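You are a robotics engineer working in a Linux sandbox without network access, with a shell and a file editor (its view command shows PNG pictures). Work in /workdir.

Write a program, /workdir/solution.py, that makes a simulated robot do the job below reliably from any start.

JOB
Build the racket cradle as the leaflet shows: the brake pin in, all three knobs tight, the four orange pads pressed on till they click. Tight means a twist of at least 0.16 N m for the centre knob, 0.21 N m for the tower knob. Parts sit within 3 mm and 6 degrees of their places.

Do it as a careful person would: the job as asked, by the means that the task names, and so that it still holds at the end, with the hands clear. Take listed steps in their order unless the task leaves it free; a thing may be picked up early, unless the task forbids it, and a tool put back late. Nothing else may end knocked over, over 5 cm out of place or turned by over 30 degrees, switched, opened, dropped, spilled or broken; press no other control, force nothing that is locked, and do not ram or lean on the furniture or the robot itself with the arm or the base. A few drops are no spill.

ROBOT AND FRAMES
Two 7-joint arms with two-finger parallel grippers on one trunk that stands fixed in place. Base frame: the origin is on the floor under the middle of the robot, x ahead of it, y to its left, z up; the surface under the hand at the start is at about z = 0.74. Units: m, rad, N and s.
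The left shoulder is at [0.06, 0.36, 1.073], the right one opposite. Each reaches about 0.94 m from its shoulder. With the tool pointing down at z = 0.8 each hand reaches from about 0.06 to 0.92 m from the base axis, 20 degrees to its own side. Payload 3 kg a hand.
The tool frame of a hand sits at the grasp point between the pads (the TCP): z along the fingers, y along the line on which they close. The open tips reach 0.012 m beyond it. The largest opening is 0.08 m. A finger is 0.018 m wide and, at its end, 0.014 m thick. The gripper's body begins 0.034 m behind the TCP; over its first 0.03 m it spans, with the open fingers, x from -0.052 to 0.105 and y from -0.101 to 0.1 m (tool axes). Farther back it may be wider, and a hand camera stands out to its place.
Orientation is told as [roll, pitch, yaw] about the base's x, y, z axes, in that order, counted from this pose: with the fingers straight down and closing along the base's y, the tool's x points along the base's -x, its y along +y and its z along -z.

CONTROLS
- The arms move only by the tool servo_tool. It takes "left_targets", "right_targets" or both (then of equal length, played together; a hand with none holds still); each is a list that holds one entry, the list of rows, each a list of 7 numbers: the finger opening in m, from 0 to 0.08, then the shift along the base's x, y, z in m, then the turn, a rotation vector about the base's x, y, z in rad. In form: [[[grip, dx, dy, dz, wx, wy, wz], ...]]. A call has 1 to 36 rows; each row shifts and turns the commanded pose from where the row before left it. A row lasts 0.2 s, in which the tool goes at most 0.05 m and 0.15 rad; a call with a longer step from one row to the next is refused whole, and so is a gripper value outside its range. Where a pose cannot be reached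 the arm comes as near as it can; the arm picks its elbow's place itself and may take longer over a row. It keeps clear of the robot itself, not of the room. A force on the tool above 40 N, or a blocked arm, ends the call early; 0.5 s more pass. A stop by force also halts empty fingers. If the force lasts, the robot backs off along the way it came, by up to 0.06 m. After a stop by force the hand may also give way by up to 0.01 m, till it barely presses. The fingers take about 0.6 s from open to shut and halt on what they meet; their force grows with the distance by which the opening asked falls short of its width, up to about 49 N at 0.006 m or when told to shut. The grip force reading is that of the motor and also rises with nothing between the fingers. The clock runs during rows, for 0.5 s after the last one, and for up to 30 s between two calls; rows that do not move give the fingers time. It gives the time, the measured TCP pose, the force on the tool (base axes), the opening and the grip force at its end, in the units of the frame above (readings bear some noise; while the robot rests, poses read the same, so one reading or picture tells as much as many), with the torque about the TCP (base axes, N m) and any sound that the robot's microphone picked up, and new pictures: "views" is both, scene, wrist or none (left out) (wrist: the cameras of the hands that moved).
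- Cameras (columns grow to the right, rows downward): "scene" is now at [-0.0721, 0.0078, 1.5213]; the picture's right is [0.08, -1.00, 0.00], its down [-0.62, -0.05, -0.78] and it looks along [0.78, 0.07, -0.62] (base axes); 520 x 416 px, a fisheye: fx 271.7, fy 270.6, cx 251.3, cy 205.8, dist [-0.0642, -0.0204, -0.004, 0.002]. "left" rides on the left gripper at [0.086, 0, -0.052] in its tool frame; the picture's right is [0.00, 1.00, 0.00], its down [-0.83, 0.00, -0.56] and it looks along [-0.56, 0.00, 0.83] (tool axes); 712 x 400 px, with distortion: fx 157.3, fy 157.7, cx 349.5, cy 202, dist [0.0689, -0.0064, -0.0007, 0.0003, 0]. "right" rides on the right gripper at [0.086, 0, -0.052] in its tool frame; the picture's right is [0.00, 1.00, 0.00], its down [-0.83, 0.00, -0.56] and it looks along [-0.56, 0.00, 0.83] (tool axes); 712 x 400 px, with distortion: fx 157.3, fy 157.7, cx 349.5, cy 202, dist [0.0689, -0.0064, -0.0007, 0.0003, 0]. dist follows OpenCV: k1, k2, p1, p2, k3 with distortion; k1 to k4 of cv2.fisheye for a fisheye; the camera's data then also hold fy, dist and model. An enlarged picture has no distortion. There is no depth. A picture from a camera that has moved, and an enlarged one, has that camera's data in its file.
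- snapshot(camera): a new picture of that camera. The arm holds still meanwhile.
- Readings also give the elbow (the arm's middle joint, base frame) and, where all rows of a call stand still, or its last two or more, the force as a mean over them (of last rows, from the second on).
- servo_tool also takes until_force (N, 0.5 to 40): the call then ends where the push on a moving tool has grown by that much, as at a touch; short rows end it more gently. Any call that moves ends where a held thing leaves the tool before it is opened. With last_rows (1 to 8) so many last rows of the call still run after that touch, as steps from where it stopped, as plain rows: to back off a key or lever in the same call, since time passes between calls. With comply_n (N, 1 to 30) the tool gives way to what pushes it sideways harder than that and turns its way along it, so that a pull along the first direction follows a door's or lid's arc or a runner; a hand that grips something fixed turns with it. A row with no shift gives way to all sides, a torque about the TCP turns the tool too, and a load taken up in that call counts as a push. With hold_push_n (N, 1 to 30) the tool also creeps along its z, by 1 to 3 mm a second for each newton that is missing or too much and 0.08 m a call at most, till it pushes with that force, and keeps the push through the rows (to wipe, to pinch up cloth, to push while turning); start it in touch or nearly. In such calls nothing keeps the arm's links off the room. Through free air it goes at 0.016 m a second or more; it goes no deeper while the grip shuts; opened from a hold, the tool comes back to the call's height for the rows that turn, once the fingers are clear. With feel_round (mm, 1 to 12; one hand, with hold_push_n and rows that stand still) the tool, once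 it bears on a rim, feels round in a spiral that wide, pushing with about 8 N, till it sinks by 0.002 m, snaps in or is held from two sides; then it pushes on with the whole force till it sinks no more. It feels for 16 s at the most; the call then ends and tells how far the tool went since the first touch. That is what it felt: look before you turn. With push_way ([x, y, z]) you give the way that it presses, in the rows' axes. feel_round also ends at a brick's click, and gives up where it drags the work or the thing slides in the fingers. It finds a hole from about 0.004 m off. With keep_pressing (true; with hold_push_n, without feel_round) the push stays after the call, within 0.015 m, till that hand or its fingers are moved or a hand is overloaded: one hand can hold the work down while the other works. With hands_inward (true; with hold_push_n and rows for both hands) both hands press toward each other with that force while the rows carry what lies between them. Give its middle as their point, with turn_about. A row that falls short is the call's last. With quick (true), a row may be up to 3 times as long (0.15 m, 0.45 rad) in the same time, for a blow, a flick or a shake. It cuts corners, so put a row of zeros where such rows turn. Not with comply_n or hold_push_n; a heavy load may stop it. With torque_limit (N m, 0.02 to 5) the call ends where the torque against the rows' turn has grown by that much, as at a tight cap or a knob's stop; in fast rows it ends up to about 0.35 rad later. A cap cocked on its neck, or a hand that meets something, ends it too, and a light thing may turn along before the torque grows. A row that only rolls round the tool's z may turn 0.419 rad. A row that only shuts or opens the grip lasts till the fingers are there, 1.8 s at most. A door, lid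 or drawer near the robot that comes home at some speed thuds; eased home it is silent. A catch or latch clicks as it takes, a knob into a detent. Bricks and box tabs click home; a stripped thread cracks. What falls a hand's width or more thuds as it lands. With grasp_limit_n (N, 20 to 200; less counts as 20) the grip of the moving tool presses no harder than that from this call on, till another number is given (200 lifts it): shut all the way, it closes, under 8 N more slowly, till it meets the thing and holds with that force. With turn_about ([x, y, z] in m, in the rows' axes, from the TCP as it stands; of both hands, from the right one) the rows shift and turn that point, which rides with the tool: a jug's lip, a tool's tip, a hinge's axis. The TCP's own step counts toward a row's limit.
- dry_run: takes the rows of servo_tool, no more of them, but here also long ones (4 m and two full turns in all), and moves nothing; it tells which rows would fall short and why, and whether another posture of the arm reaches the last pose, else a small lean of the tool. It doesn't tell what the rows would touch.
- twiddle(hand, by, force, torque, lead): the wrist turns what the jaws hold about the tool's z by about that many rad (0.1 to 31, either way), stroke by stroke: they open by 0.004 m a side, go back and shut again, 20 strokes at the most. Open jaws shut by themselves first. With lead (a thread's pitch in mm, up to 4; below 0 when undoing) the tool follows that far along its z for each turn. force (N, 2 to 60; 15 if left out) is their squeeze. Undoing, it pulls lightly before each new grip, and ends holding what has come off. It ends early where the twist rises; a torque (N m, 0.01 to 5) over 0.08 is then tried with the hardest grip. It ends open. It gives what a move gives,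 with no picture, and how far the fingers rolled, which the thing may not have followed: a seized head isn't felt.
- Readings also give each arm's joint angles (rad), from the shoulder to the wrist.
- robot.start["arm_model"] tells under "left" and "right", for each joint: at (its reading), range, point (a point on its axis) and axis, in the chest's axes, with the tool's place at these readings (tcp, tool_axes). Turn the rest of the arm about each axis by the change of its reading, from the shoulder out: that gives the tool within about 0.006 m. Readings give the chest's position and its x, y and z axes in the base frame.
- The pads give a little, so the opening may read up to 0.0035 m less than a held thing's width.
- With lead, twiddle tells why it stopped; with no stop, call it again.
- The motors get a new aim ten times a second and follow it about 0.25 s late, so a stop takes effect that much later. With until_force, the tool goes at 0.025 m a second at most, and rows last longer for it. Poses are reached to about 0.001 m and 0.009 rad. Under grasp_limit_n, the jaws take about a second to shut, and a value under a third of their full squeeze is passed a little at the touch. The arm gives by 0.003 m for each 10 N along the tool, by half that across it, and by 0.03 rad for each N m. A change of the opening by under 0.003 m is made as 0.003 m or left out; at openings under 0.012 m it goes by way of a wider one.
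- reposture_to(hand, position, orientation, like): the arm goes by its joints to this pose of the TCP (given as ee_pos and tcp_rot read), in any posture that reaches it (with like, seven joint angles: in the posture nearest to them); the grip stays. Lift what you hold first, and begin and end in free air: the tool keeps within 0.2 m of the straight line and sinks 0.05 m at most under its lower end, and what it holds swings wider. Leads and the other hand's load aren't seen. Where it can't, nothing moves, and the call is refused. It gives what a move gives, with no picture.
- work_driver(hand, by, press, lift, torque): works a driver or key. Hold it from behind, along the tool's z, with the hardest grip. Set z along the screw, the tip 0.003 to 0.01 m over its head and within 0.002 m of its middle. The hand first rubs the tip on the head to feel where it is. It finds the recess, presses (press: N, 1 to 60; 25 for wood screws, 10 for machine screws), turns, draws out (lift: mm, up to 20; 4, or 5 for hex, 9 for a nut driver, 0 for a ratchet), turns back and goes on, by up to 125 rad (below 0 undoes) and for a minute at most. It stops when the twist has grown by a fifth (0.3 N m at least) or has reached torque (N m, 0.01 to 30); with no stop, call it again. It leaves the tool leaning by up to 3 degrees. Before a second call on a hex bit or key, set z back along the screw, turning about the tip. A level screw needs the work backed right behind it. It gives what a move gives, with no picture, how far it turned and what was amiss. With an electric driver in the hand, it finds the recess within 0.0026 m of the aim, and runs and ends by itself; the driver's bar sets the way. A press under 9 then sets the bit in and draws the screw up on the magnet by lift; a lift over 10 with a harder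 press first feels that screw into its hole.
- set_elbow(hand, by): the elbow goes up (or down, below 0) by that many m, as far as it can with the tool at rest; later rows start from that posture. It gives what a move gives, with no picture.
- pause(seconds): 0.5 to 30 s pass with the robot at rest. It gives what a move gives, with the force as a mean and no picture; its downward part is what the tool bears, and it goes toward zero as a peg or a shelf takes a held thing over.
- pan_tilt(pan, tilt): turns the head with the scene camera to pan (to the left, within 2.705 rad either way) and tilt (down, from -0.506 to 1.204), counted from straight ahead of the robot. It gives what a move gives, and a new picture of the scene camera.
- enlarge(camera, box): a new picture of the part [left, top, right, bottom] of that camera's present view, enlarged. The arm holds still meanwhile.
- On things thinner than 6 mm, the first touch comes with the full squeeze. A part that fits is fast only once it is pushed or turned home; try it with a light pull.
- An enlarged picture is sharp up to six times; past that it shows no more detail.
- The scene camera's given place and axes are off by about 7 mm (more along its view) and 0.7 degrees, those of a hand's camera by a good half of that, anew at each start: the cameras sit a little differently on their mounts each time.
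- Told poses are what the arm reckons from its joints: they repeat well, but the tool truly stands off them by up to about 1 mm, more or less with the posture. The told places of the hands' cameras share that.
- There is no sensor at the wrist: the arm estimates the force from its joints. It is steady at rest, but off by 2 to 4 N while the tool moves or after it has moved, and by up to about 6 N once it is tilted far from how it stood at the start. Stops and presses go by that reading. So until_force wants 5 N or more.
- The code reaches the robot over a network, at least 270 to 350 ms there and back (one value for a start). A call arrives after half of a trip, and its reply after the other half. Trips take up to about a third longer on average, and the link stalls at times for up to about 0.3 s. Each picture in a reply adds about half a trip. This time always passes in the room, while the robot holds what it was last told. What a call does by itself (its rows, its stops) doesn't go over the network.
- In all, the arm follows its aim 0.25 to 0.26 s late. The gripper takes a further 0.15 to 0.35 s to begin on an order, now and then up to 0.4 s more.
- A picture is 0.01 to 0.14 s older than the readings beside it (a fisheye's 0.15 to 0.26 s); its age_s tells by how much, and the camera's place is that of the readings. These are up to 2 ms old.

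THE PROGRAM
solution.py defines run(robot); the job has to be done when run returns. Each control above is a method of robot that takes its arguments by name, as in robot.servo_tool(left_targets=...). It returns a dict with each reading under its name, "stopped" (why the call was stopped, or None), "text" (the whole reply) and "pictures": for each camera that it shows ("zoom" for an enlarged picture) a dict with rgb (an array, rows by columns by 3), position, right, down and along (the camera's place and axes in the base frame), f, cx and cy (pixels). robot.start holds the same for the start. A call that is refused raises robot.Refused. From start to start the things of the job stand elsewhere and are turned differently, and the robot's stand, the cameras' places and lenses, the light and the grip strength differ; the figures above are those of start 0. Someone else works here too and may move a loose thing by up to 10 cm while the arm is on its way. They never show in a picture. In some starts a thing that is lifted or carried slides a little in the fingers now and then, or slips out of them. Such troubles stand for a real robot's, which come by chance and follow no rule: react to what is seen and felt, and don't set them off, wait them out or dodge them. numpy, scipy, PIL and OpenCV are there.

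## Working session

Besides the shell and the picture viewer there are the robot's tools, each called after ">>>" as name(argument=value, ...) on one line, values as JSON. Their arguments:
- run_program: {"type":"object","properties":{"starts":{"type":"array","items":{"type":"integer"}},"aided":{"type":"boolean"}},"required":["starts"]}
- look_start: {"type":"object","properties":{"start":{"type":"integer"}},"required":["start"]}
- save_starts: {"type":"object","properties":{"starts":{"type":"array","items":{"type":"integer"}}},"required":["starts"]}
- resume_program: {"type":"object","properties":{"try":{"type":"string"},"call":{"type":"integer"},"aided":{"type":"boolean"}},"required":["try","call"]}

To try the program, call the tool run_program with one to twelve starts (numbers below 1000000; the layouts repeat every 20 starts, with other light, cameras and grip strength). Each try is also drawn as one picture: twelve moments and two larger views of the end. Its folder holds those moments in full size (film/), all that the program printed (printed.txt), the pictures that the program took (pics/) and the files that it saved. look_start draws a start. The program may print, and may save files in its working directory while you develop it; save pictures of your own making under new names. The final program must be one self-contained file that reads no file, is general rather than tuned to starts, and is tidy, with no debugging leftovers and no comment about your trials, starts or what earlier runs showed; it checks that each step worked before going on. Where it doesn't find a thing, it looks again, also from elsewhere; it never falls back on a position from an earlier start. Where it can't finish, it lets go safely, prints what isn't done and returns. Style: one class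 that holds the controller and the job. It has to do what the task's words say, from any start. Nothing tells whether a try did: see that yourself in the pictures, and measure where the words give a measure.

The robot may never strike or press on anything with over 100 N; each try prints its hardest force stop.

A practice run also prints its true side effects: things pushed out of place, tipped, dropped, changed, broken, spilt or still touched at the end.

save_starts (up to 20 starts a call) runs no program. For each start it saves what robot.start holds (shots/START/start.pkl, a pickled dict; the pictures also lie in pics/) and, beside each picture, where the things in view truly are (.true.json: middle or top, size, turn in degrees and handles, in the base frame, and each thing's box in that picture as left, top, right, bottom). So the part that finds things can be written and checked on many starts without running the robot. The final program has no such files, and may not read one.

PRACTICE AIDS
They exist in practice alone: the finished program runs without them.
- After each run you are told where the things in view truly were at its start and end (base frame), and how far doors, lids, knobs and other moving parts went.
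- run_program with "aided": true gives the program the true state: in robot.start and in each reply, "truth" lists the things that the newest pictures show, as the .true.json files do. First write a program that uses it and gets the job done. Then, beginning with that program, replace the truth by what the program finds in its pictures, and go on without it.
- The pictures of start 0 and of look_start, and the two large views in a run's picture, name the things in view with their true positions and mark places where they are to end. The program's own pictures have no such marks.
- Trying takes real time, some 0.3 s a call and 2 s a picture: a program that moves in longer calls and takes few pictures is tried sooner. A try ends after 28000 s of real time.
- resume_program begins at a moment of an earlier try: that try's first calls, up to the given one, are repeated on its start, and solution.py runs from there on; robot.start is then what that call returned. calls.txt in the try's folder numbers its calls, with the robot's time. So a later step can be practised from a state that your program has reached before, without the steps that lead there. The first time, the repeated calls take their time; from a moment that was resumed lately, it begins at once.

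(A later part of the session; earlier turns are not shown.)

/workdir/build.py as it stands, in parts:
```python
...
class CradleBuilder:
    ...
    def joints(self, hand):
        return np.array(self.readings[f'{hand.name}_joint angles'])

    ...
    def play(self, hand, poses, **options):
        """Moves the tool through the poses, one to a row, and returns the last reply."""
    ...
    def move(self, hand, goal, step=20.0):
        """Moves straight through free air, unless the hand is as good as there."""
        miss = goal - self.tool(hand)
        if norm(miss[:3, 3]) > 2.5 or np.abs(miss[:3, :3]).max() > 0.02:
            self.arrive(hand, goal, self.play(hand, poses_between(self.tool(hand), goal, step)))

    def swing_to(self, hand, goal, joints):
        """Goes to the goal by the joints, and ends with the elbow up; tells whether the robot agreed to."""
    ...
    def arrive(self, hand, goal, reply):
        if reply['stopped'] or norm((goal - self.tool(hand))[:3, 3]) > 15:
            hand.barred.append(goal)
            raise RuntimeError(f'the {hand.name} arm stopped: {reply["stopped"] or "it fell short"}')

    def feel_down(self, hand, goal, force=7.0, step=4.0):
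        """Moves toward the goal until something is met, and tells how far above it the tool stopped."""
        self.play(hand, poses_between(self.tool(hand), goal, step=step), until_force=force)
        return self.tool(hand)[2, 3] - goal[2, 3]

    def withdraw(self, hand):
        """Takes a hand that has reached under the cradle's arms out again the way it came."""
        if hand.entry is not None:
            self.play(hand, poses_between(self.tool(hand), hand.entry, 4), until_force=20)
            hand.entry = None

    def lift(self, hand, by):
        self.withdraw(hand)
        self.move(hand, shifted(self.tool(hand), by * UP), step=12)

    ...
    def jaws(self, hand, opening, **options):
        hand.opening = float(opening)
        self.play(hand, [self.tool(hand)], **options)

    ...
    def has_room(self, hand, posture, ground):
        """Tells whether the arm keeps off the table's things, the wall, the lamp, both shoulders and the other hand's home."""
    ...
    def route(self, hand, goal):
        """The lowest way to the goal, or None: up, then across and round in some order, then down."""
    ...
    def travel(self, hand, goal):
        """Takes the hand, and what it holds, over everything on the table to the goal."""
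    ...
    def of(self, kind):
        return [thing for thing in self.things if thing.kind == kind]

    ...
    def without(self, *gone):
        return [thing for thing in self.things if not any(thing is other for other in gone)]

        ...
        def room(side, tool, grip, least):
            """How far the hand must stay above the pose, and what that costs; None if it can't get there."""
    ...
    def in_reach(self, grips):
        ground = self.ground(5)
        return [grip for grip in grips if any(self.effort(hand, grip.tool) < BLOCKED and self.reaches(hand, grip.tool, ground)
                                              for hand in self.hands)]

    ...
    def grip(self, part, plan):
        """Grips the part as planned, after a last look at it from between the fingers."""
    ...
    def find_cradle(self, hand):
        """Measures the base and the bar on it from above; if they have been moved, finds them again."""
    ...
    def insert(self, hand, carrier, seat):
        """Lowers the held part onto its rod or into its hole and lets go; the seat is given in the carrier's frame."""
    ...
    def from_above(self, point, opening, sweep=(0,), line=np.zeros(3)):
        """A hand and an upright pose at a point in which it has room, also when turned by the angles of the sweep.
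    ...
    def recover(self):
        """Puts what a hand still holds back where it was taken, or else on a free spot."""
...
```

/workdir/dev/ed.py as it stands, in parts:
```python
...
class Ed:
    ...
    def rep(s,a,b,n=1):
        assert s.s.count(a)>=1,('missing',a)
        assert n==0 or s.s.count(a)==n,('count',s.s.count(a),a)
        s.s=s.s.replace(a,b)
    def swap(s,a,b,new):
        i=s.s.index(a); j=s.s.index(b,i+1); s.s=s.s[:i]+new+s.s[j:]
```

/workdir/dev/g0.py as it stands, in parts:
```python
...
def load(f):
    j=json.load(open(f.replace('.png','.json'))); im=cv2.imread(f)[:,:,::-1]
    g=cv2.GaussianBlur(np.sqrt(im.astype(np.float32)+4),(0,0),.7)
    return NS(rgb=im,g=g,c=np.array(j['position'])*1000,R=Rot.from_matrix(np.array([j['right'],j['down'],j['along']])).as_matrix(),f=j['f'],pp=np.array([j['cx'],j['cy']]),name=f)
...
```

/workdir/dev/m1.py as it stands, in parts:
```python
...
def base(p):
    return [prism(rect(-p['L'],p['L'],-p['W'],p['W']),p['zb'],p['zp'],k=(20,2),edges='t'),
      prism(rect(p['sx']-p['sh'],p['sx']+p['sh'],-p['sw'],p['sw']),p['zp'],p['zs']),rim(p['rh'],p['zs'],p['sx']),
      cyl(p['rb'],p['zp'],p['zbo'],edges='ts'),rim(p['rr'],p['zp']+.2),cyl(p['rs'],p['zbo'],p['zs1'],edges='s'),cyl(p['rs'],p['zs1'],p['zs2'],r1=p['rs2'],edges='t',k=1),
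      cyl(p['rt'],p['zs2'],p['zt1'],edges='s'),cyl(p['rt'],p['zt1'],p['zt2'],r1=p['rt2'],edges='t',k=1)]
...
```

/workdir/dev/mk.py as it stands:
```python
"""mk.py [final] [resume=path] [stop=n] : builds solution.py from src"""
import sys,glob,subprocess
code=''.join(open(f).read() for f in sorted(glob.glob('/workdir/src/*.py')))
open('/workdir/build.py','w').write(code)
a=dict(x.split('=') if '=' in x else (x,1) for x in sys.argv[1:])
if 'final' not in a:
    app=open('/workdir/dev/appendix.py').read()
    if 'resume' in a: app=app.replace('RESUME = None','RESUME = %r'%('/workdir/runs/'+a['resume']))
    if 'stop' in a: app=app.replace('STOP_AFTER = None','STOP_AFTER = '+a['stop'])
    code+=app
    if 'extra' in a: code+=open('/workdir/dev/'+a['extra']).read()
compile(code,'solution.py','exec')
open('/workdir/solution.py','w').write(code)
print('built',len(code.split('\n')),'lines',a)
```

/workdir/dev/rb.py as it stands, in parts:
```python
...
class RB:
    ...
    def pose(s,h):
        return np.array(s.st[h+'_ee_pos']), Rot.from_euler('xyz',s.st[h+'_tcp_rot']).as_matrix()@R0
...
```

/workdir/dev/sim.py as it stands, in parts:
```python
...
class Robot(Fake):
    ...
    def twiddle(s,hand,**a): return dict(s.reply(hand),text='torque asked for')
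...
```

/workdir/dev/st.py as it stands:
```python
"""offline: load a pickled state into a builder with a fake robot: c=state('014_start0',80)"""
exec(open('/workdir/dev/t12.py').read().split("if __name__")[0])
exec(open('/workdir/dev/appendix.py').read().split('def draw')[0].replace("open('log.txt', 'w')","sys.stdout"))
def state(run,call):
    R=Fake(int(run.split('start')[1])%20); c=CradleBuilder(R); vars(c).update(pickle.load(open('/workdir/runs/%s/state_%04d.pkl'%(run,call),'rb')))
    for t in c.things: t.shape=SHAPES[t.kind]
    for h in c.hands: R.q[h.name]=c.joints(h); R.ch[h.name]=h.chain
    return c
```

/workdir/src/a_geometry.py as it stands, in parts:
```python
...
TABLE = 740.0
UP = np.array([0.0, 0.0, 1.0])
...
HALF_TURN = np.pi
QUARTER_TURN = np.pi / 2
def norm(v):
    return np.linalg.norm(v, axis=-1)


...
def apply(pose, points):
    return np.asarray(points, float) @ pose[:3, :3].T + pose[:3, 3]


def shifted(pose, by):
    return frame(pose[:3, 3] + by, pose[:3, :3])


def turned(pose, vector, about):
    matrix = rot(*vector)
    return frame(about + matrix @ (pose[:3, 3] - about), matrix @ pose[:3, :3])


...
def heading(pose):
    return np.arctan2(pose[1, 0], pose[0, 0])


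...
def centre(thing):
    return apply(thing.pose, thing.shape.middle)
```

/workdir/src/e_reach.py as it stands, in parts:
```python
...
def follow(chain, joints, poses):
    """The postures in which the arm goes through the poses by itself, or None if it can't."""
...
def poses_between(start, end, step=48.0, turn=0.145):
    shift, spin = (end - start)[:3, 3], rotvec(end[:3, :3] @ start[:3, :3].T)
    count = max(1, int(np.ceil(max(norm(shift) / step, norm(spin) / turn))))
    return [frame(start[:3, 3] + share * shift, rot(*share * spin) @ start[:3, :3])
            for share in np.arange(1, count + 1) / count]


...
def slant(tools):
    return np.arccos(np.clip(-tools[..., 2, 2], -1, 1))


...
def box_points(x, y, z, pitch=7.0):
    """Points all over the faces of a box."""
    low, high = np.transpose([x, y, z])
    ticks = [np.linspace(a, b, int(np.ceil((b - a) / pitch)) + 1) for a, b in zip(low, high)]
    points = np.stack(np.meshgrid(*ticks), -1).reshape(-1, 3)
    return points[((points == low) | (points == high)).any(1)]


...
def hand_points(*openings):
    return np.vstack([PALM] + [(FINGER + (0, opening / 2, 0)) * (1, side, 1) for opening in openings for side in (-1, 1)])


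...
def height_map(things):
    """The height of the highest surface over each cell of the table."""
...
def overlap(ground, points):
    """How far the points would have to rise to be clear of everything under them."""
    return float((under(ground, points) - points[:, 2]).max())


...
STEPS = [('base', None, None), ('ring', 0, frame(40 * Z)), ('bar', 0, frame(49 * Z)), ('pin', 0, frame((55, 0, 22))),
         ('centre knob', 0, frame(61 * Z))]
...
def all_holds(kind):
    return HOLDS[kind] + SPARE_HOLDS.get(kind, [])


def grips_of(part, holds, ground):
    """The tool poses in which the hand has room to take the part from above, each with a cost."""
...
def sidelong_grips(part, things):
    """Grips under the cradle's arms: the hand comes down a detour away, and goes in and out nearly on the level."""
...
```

```bash
cd /workdir; cat > /tmp/k2.py <<'E'
import pickle
S=pickle.load(open('/workdir/runs/025_start14/shots.pkl','rb'))
print([(s['n'],t['yaw'],t['centre'][2]) for s in S[50:82] for t in s['truth'] or [] if t['name']=='centre knob'])
E
python /tmp/k2.py; awk '/picture 7[5] /,/picture 77 /' runs/025_start14/log.txt | grep -v "plan \|TRUE" | sed 's/^ *//; s/ q3.*ey-\?[0-9]*//' | cut -c1-170 | head -30;  grep "twiddle" runs/025_start14/log.txt | sed 's/^ *//' | cut -c1-330 | grep "rose"
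```

```text
[(50, 90.0, 0.757), (51, 90.0, 0.757), (52, 152.0, 0.913), (53, 150.0, 0.85), (54, 144.0, 0.818), (55, 19.0, 0.81), (56, 19.0, 0.81), (57, 19.0, 0.81), (58, 19.0, 0.81), (59, 19.0, 0.81), (60, 19.0, 0.81), (61, 19.0, 0.81), (62, 19.0, 0.81), (63, 19.0, 0.81), (64, 19.0, 0.81), (65, 19.0, 0.81), (66, 19.0, 0.81), (67, 19.0, 0.81), (68, 19.0, 0.81), (69, 19.0, 0.81), (70, 19.0, 0.81), (71, 19.0, 0.81), (72, 19.0, 0.81), (73, 19.0, 0.81), (74, 19.0, 0.81), (75, 19.0, 0.81), (76, 19.0, 0.81), (77, 21.0, 0.81), (78, 21.0, 0.81), (79, 21.0, 0.81), (80, 21.0, 0.81), (81, 21.0, 0.81)]
#309 picture 75 insert/aim_at
> track rec bar(614.4 222.9 789.0 | yaw -27.6 lean 0.1) s0.61 2
< track True bar(614.5 222.7 789.0 | yaw -27.9 lean 0.1) s0.61 
#310 t830 servo_t l 3  (757.5 145.7 924.3 | yaw -28.1 slant 0.5) w39.7 F[1, 0, 0] Tz-0.02  
> measure_grasp left
#311 picture 76 insert/measure_grasp
< measure_grasp  (754.7 147.5 911.6 | yaw -28.0 lean 0.4) in tool [ 3.18  0.32 12.72] [-0.1 -0.1 -0.1] 
#312 t831 servo_t l 2  (758.5 145.1 916.9 | yaw -28.1 slant 0.3) w39.7 F[1, -1, 0] Tz0.10  
#313 t833 servo_t l 4 {'until_force': 7.0} (759.0 145.8 907.4 | yaw -28.1 slant 0.3) w39.7 F[1, -1, 1] Tz0.01  
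#314 t837 servo_t l 22 {'until_force': 7.0} (759.4 145.8 886.7 | yaw -28.1 slant 0.2) w39.7 F[2, -1, 3] Tz-0.03 stopped in row 14 (left hand): TOUCH 
#315 t856 servo_t l 2 {'hold_push_n': 8, 'feel_round': 4, 'push_way': [0, 0, -1]} (760.9 145.4 857.5 | yaw -26.9 slant 1.4) w39.7 F[-4, 7, 10] Tz-0.05  the left tool went
> let_go left 35
#316 t858 servo_t l 1  (760.9 145.4 857.5 | yaw -26.9 slant 1.3) w53.9 F[2, 1, 2] Tz-0.01  
#317 t860 servo_t l 3  (760.7 142.6 889.0 | yaw -27.0 slant 1.3) w53.9 F[2, -2, 0] Tz-0.14  
< let_go arm(758.2 147.4 844.8 | yaw -26.8 lean 1.4) s0.85 
< insert arm(758.2 147.4 844.8 | yaw -26.8 lean 1.4) s0.85 
> secure arm(758.2 147.4 844.8 | yaw -26.8 lean 1.4) s0.85 (160.0 0.0 62.0 | yaw 0.0 lean 0.0)
> height_over arm(758.2 147.4 844.8 | yaw -26.8 lean 1.4) s0.85
#318 t861 servo_t l 1  (760.8 142.4 908.7 | yaw -26.9 slant 1.3) w53.9 F[1, -2, 2] Tz-0.09  
#319 t864 servo_t l 8  (768.3 152.0 957.5 | yaw -90.5 slant 0.5) w53.9 F[2, 0, 2] Tz-0.12  
#320 picture 77 secure/height_over
#235 t676 twiddle l 0 {'by': 2.0, 'force': 25, 'torque': 0.4, 'lead': 1.0} (613.5 221.5 818.5 | yaw -3.3 slant 0.2) w54.9 F[1, -2, 1] Tz-0.09 q3 0.05 ey314 the twist at the wrist rose to the torque asked for fingers rolled: 0.367 | strokes: 2
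#468 t1346 twiddle l 0 {'by': 2.0, 'force': 25, 'torque': 0.4, 'lead': 1.0} (756.3 146.6 889.1 | yaw -29.9 slant 0.1) w46.5 F[2, -2, 3] Tz-0.09 q3 0.12 ey293 the twist at the wrist rose to the torque asked for fingers rolled: 1.466 | strokes: 2
#547 t1702 twiddle r 0 {'by': 2.0, 'force': 25, 'torque': 0.4, 'lead': 1.0} (471.8 296.8 889.8 | yaw 169.5 slant 0.2) w47.4 F[0, 0, 0] Tz0.08 q3 0.44 ey-124 the twist at the wrist rose to the torque asked for fingers rolled: 0.628 | strokes: 2
```

```bash
cd /workdir; sed -n '217,220p' runs/025_start16/calls.txt; grep "^ *#21[6-9] \|^ *#22[01] " runs/025_start16/log.txt | cut -c1-150; cat > solution.py <<'E'
import numpy as np
def run(robot):
    def truth(tag, r):
        p = robot.enlarge(camera='right', box=[200, 100, 500, 268])
        T = {t['name']: t for t in p['truth']}
        print(tag, [T[k]['yaw'] if k in T else None for k in ('centre knob', 'turntable bar', 'cradle base')], round(np.degrees(r['right_tcp_rot'][2]), 1),
              [l for l in r['text'].split('\n') if any(w in l for w in ('twist', 'rolled', 'heard', 'strokes'))], round(r['clock']))
    truth('start', robot.start)
    for by, tq in ((2, .07), (.5, .1), (.5, .16), (.5, .21), (.5, .3), (.5, .4), (.5, .4), (.5, .55), (.5, .7), (.5, .9), (.5, 1.2), (.5, 1.6)):
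        r = robot.twiddle(hand='right', by=by, force=25, torque=tq, lead=1.0)
        truth(tq, r)
E
```

```text
217 606.9 s servo_tool
218 615.3 s twiddle
219 619.0 s servo_tool
220 634.0 s twiddle
      #216 t603 twiddle r 0 {'by': 2.0, 'force': 25, 'torque': 0.4, 'lead': 1.0} (646.7 141.7 817.0 | yaw -24.6 slant 0.3) w54.9 F[-1, -2, 0] Tz0.00 q
      #217 t607 servo_t r 14 {'until_force': 9} (645.3 141.9 817.1 | yaw 90.4 slant 0.2) w54.9 F[0, -1, 0] Tz0.11 q3 0.28 ey-179  
      #218 t615 twiddle r 0 {'by': 2.0, 'force': 25, 'torque': 0.4, 'lead': 1.0} (645.7 141.3 816.6 | yaw -24.5 slant 0.2) w57.3 F[-2, -1, 0] Tz-0.04 
      #219 t619 servo_t r 14 {'until_force': 9} (644.8 141.7 816.5 | yaw 90.3 slant 0.2) w57.3 F[-2, -1, 1] Tz0.29 q3 0.28 ey-179  
      #220 t634 twiddle r 0 {'by': 2.0, 'force': 25, 'torque': 0.4, 'lead': 1.0} (645.4 141.2 817.0 | yaw 81.6 slant 0.2) w55.2 F[-1, -2, 1] Tz0.17 q3
      #221 t636 servo_t r 1  (645.4 141.2 816.9 | yaw 81.6 slant 0.2) w52.2 F[-1, -2, 1] Tz0.17 q3 0.25 ey-177  
```

>>> resume_program(try="025_start16", call=219, aided=true)

```text
start 16: the program ran to its end; ended at 772 s after 25 calls; force stops 0; side effects: none; picture: runs/026_start16/film.png
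truly, at the start (base frame, m): cradle base middle [0.646, 0.141, 0.78], turned -61.0 degrees; thrust ring middle [0.752, -0.155, 0.752], turned 90.0 degrees; turntable bar middle [0.817, 0.171, 0.79], turned -91.0 degrees; brake pin middle [0.731, -0.211, 0.757], turned -19.0 degrees; tower block middle [0.667, -0.146, 0.773], turned -157.0 degrees; shoulder arm middle [0.736, 0.542, 0.776], turned 2.0 degrees; head support middle [0.523, 0.588, 0.775], turned -88.0 degrees; tower block middle [0.68, -0.209, 0.773], turned -90.0 degrees; shoulder arm middle [0.621, 0.538, 0.776], turned 2.0 degrees; head support middle [0.526, 0.483, 0.775], turned -88.0 degrees; centre knob middle [0.752, -0.09, 0.757], turned 90.0 degrees; tower knob middle [0.63, -0.084, 0.757], turned -130.0 degrees; shoulder pad middle [0.505, -0.036, 0.753], turned 61.0 degrees; shoulder pad middle [0.601, -0.137, 0.761], turned -179.0 degrees; tower knob middle [0.582, -0.219, 0.757], turned 16.0 degrees; shoulder pad middle [0.559, -0.163, 0.761], turned -64.0 degrees
truly, at the end (base frame, m): cradle base middle [0.646, 0.141, 0.78], turned -61.0 degrees; thrust ring middle [0.646, 0.141, 0.784], turned 130.0 degrees; turntable bar middle [0.646, 0.14, 0.839], turned -61.0 degrees; brake pin middle [0.673, 0.093, 0.792], turned 132.0 degrees; tower block middle [0.667, -0.146, 0.773], turned -157.0 degrees; shoulder arm middle [0.736, 0.542, 0.776], turned 2.0 degrees; head support middle [0.523, 0.588, 0.775], turned -88.0 degrees; tower block middle [0.68, -0.209, 0.773], turned -90.0 degrees; shoulder arm middle [0.621, 0.538, 0.776], turned 2.0 degrees; head support middle [0.526, 0.483, 0.775], turned -88.0 degrees; centre knob middle [0.646, 0.141, 0.81], turned 19.0 degrees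; tower knob middle [0.63, -0.084, 0.757], turned -130.0 degrees; shoulder pad middle [0.505, -0.036, 0.753], turned 61.0 degrees; shoulder pad middle [0.601, -0.137, 0.761], turned -179.0 degrees; tower knob middle [0.582, -0.219, 0.757], turned 16.0 degrees; shoulder pad middle [0.559, -0.163, 0.761], turned -64.0 degrees
start [62.0, -61.0, -61.0] 90.3 [] 619
0.07 [47.0, -61.0, -61.0] 69.7 ['fingers rolled: 0.035', 'strokes: 2', 'stopped: the twist at the wrist rose to the torque asked for'] 634
0.1 [45.0, -61.0, -61.0] 67.8 ['fingers rolled: 0.035', 'strokes: 2', 'stopped: the twist at the wrist rose to the torque asked for'] 648
0.16 [35.0, -61.0, -61.0] 58.2 ['fingers rolled: 0.14', 'strokes: 2', 'stopped: the twist at the wrist rose to the torque asked for'] 662
0.21 [32.0, -61.0, -61.0] 54.2 ['fingers rolled: 0.0', 'strokes: 2', 'stopped: the twist at the wrist rose to the torque asked for'] 677
0.3 [28.0, -61.0, -61.0] 50.9 ['fingers rolled: 0.017', 'strokes: 2', 'stopped: the twist at the wrist rose to the torque asked for'] 691
0.4 [26.0, -61.0, -61.0] 48.6 ['fingers rolled: 0.017', 'strokes: 2', 'stopped: the twist at the wrist rose to the torque asked for'] 705
0.4 [23.0, -61.0, -61.0] 46.1 ['fingers rolled: 0.017', 'strokes: 2', 'stopped: the twist at the wrist rose to the torque asked for'] 719
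0.55 [21.0, -61.0, -61.0] 43.2 ['fingers rolled: 0.017', 'strokes: 2', 'stopped: the twist at the wrist rose to the torque asked for'] 733
0.7 [20.0, -61.0, -61.0] 14.6 ['fingers rolled: 0.506', 'strokes: 1'] 742
0.9 [19.0, -61.0, -61.0] -14.0 ['fingers rolled: 0.506', 'strokes: 1'] 749
1.2 [19.0, -61.0, -61.0] -42.8 ['fingers rolled: 0.506', 'strokes: 1'] 756
1.6 [19.0, -61.0, -61.0] -27.2 ['fingers rolled: 0.506', 'strokes: 1'] 771
```

```bash
cd /workdir
for f in $(grep -l "slipped out\|left the tool" runs/*/log.txt); do echo "== $f"; grep -n "slipped out" $f | cut -d: -f1 | awk 'NR==1||$1>p+12{print} {p=$1}' | while read n; do head -$n $f | grep "grasp_limit" | tail -1 | sed 's/^ *//' | cut -c1-100;  head -$n $f | grep "^ *#[0-9]* t" | tail -3 | head -2 | sed 's/^ *//; s/ F\[.*ey-\?[0-9]*//' | cut -c1-200; sed -n "${n}p" $f | sed 's/^ *//'; done; done
```

```text
== runs/020_start1/log.txt
#345 t800 servo_t l 2  (473.1 248.4 940.9 | yaw -19.7 slant 12.6) w29.5  
#346 t802 servo_t l 3  (535.5 234.5 954.6 | yaw -20.0 slant 13.4) w30.1  
! RuntimeError the tower knob slipped out of the fingers
#448 t1024 servo_t r 1  (511.8 -253.9 765.2 | yaw -23.3 slant 0.4) w31.0  
#449 t1026 servo_t r 2  (511.8 -254.4 779.9 | yaw -23.3 slant 0.3) w31.0  
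! RuntimeError the tower knob slipped out of the fingers
#467 t1056 servo_t r 1  (512.8 -254.8 765.9 | yaw -22.2 slant 0.4) w29.8  
#468 t1057 servo_t r 2  (512.9 -254.4 780.7 | yaw -22.2 slant 0.4) w29.8  
! RuntimeError the tower knob slipped out of the fingers
== runs/021_start1/log.txt
#315 t743 servo_t r 7  (520.8 -248.1 934.4 | yaw 4.6 slant 0.6) w30.4  
#316 t745 repostu r 0  (579.6 -113.2 949.9 | yaw 21.6 slant 0.8) w0.0 stopped (right hand): the held thing left the tool heard: thud
! RuntimeError the tower knob slipped out of the fingers
#405 t1084 servo_t r 5 {'until_force': 14} (602.1 -136.5 777.6 | yaw 148.9 slant 0.4) w29.8  
#406 t1086 servo_t r 6  (602.2 -136.4 863.7 | yaw 148.9 slant 0.3) w0.0 stopped in row 4 (right hand): the held thing left the tool 
! RuntimeError the tower knob slipped out of the fingers
== runs/023_start5/log.txt
#41 t76 servo_t r 1 {'grasp_limit_n': 200} (584.0 -217.0 761.4 | yaw 89.7 slant 0.3) w43.4 F[0, 0, 0
#43 t78 servo_t r 5 {'until_force': 14} (583.7 -217.5 776.5 | yaw 89.7 slant 0.3) w43.4  
#44 t80 servo_t r 3  (583.1 -217.0 839.0 | yaw 89.7 slant 0.4) w14.6 stopped in row 3 (right hand): the held thing left the tool 
! RuntimeError the ring slipped out of the fingers
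```

```bash
cd /workdir; cat dev/ed.py; cp -r src src_v025; cat > /tmp/e7.py <<'E'
import sys; sys.path.insert(0,'/workdir/dev')
from ed import Ed
with Ed('e_reach') as e:
    e.rep("""FINGER = np.vstack([box_points((-9, 9), (0, 14.2), (-7, 9), 5), box_points((-4, 4), (0, 14.2), (9, 12), 5),
                    box_points((-10, 10), (6, 20.5), (-17, -16), 5), box_points((-10.5, 10.5), (9, 26.5), (-26, -25), 6)])
""","""FINGER = np.vstack([box_points((-9, 9), (0, 14.2), (-7, 12), 5), box_points((-10, 10), (6, 20.5), (-17, -16), 5),
                    box_points((-10.5, 10.5), (9, 26.5), (-26, -25), 6)])
""")
    e.rep("CEILING = TABLE + 106  # A hand passes under the cradle's arms if it stays below this.\n","")
    e.rep("""                    if rise < 9.6:
                        grips.append(Record(tool=shifted(tool, rise * UP), width=width, point=np.array(point, float),
                                            opening=min(80, width + 2 * gap), detour=np.zeros(3),
                                            cost=0.25 * rank + extra + 0.04 * rise + 1.5 * abs(tilt)))
""","""                    if rise < 9.6 * np.cos(tilt) + 8 * abs(np.sin(tilt)):
                        grips.append(Record(tool=shifted(tool, rise * UP), width=width, point=np.array(point, float),
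                                            opening=min(80, width + 2 * gap),
                                            cost=0.25 * rank + extra + 0.04 * rise + 1.5 * abs(tilt)))
""")
    i=e.s.index("def sidelong_grips"); e.s=e.s[:i]
with Ed('f_job') as e:
    e.rep("barred=[], entry=None)","barred=[])")
    e.swap("    def withdraw(self","    def jaws(self",'''    def lift(self, hand, by):
        if stopped := self.play(hand, poses_between(self.tool(hand), shifted(self.tool(hand), by * UP), step=12))['stopped']:
            raise RuntimeError(f'the {hand.name} arm stopped: {stopped}')

    def draw_up(self, hand, by):
        """Lifts the held part gently; tells whether it came free."""
        poses = poses_between(self.tool(hand), shifted(self.tool(hand), by * UP), step=3)
        return not self.play(hand, poses, until_force=14)['stopped']

''')
    e.rep("""        self.withdraw(hand)
        for leg in self.route(hand, goal) or [None]:
            if leg and leg.by_joints and self.swing_to(hand, leg.stop, leg.postures[-1].joints):
                continue
            if not (leg and leg.straight):
                hand.barred.append(goal)
                raise RuntimeError(f'the {hand.name} arm finds no way')
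            self.move(hand, leg.stop, 25 if leg.stop is goal or hand.held else 48)
""","""        for leg in self.route(hand, goal) or [None]:
            if leg and not leg.by_joints:
                self.move(hand, leg.stop, 25 if leg.stop is goal or hand.held else 48)
            elif not (leg and (self.swing_to(hand, leg.stop, leg.postures[-1].joints) or self.lead_along(hand, leg))):
                hand.barred.append(goal)
                raise RuntimeError(f'the {hand.name} arm finds no way')
""")
    e.rep("""    def park(self, hand):""",'''    def lead_along(self, hand, leg):
        """Leads the tool in rows along a leg that was meant for the joints; tells whether the arm had room for that."""
        stops, ground = [self.tool(hand)] + [posture.tool for posture in leg.postures[::-3][::-1]], self.ground(10)
        poses = [pose for a, b in zip(stops, stops[1:]) for pose in poses_between(a, b, 25)]
        postures = follow(hand.chain, self.joints(hand), poses)
        if not (postures and all(self.has_room(hand, posture, ground) for posture in postures[len(postures) // 4:])):
            return False
        self.arrive(hand, leg.stop, self.play(hand, poses))
        return True

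    def park(self, hand):''')
    e.rep("clear = straight = postures and","clear = postures and")
    e.rep(", by_joints=by_joints, straight=straight))",", by_joints=by_joints))")
    e.rep("room(side, shifted(grip.tool, grip.detour), grip, 2)","room(side, grip.tool, grip, 2)")
    e.rep("        grips = grips or self.in_reach(sidelong_grips(part, others))\n","")
    e.rep("""            others = self.without(part, *gone)
            return len(self.in_reach(grips_of(part, all_holds(part.kind), height_map(others)) or sidelong_grips(part, others)))
""","""            return len(self.in_reach(grips_of(part, all_holds(part.kind), height_map(self.without(part, *gone)))))
""")
    e.rep("""        entry = shifted(grip.tool, grip.detour)
        self.travel(hand, shifted(entry, max(55, 10 + overlap(self.ground(6), apply(entry, hand_points(grip.opening)))) * UP))
""","""        clearance = 10 + overlap(self.ground(6), apply(grip.tool, hand_points(grip.opening)))
        self.travel(hand, shifted(grip.tool, max(55, clearance) * UP))
""")
    e.swap("        goal, entry, part.pose = (shifted","            self.lift(hand, 50)\n            raise RuntimeError(f'the fingers met","""        goal, part.pose = shifted(grip.tool, correction), shifted(part.pose, correction)
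        if self.feel_down(hand, shifted(goal, 10 * UP), step=5) > 2.5 or self.feel_down(hand, goal, step=2.5) > 3:
""")
    e.rep("""        awkward = np.array([[grip.cost] for grip in grips]) + 0.6 * slant(puts) ** 2 + 2 * np.maximum(-puts[..., 2, 0] - 0.3, 0)
""","""        turns = np.arccos(np.clip(((seats * part.pose)[:, :3, :3].sum((1, 2)) - 1) / 2, -1, 1))
        awkward = (np.array([[grip.cost] for grip in grips]) + 0.1 * turns + 0.6 * slant(puts) ** 2
                   + 2 * np.maximum(-puts[..., 2, 0] - 0.3, 0))
""")
    e.rep("""            self.travel(hand, pose)
            before = carrier.pose
""","""            try:
                self.travel(hand, pose)
            except RuntimeError:
                hand.barred += [hover] if hand.held else []
                raise
            before = carrier.pose
""")
    e.rep("""    def flatten(self, knob):""",'''    def square_bar(self):
        """Turns the bar back in line with the base, by a tower knob, if it has crept round in the play of its pin."""
        bar, = self.of('bar')
        for _ in range(3):
            self.find_cradle(self.busy)
            askew = (heading(bar.pose) - heading(self.base.pose) + QUARTER_TURN) % HALF_TURN - QUARTER_TURN
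            if not 0.012 < abs(askew) < 0.07:
                return
            knob = min(self.of('tower knob'), key=lambda knob: norm((centre(knob) - (480, 0, 0))[:2]))
            hand, tool = self.from_above(apply(knob.pose, (0, 0, 18)), 47, line=bar.pose[:3, 1])
            hand.opening = 47
            self.travel(hand, shifted(tool, 25 * UP))
            if self.feel_down(hand, tool, step=3) < 3:
                self.jaws(hand, 0, grasp_limit_n=20)
                goal = turned(self.tool(hand), -(askew + 0.004 * np.sign(askew)) * UP, centre(bar))
                self.play(hand, poses_between(self.tool(hand), goal, 1.5), until_force=15)
                self.jaws(hand, 47, grasp_limit_n=200)
            self.lift(hand, 25)

    def flatten(self, knob):''')
    e.rep("""            self.recover()
        try:
            if self.busy:
                self.park(self.busy)
        except RuntimeError as setback:
            print(f'The hand could not be drawn back: {setback}')
""","""            self.recover()
        for finish in [self.square_bar] * (len(self.cradle) == len(STEPS)) + [lambda: self.busy and self.park(self.busy)]:
            try:
                finish()
            except (LookupError, RuntimeError, self.robot.Refused) as trouble:
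                print(f'In finishing: {trouble}.')
""")
E
python /tmp/e7.py; python dev/mk.py; grep -n "withdraw\|detour\|\.entry\b" src/*.py | grep -v "fit.entry\|FITS"; tail -5 src/e_reach.py; grep -n "def heading" -A3 src/a_geometry.py; grep -n "def turned" -A4 src/a_geometry.py
```

```text
"""tiny edit helpers: with Ed('f_job') as e: e.rep(old,new); e.swap(start,end,new)"""
class Ed:
    def __init__(s,n): s.p='/workdir/'+(n if '.' in n else 'src/'+n+'.py')
    def __enter__(s): s.s=open(s.p).read(); return s
    def __exit__(s,t,*a):
        if t is None: open(s.p,'w').write(s.s)
    def rep(s,a,b,n=1):
        assert s.s.count(a)>=1,('missing',a)
        assert n==0 or s.s.count(a)==n,('count',s.s.count(a),a)
        s.s=s.s.replace(a,b)
    def swap(s,a,b,new):
        i=s.s.index(a); j=s.s.index(b,i+1); s.s=s.s[:i]+new+s.s[j:]
built 2258 lines {}
                                            cost=0.25 * rank + extra + 0.04 * rise + 1.5 * abs(tilt)))
                        break
    return grips


82:def heading(pose):
83-    return np.arctan2(pose[1, 0], pose[0, 0])
84-
85-
72:def turned(pose, vector, about):
73-    matrix = rot(*vector)
74-    return frame(about + matrix @ (pose[:3, 3] - about), matrix @ pose[:3, :3])
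75-
76-
```

```bash
cd /workdir; for s in 9 14 16; do grep -A12 "> find_cradle" runs/025_start$s/log.txt | grep "< track" | sed 's/^ *//' | cut -c1-80; echo; done; export OMP_NUM_THREADS=1 OPENBLAS_NUM_THREADS=1; timeout 560 python dev/sim.py 0-19 0 q
```

```text
< track True base(517.4 31.7 740.0 | yaw -90.4 lean 0.0) s0.66 
< track True base(518.4 30.2 740.0 | yaw -90.5 lean 0.0) s0.66 
< track True bar(518.2 29.3 789.1 | yaw 89.3 lean 0.2) s0.83 
< track True base(518.5 30.2 739.9 | yaw -90.5 lean 0.0) s0.66 
< track True bar(517.8 29.9 789.1 | yaw 88.2 lean 0.2) s0.83 
< track True base(518.5 30.3 739.9 | yaw -90.5 lean 0.0) s0.66 
< track True bar(518.6 30.5 789.1 | yaw 86.9 lean 0.2) s0.83 

< track True base(614.3 221.2 740.0 | yaw -27.9 lean 0.0) s0.72 
< track True base(614.8 221.3 740.0 | yaw -28.0 lean 0.0) s0.72 
< track True bar(614.4 222.3 789.0 | yaw -27.8 lean 0.1) s0.61 
< track True base(615.4 220.9 740.0 | yaw -28.3 lean 0.0) s0.72 
< track True bar(615.1 221.8 789.0 | yaw -27.8 lean 0.1) s0.61 
< track True base(614.6 220.7 740.0 | yaw -28.0 lean 0.0) s0.72 
< track True bar(614.3 222.0 789.0 | yaw -27.8 lean 0.1) s0.61 
< track True base(614.2 220.8 740.0 | yaw -28.1 lean 0.0) s0.72 
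< track True bar(613.9 221.9 789.0 | yaw -27.8 lean 0.1) s0.61 
< track False arm(755.4 147.2 850.9 | yaw -27.8 lean 0.1) s0.85 
< track True base(614.1 220.8 740.0 | yaw -28.0 lean 0.0) s0.72 
< track True bar(614.0 221.8 789.0 | yaw -27.8 lean 0.1) s0.61 

< track True base(645.7 139.6 740.0 | yaw -61.4 lean 0.0) s0.73 
< track True base(645.0 141.0 740.0 | yaw -61.3 lean 0.0) s0.73 
< track True bar(644.9 139.5 789.0 | yaw 119.1 lean 0.1) s0.86 
< track True base(645.7 140.0 739.9 | yaw -61.2 lean 0.0) s0.73 
< track True bar(645.0 139.0 788.9 | yaw 119.4 lean 0.1) s0.86 
< track True base(645.0 141.0 739.9 | yaw -61.4 lean 0.0) s0.73 
< track True bar(644.7 139.8 788.9 | yaw 118.9 lean 0.1) s0.86 

20 of 20
```

```bash
cd /workdir; python dev/mk.py
```

```text
built 2258 lines {}
```

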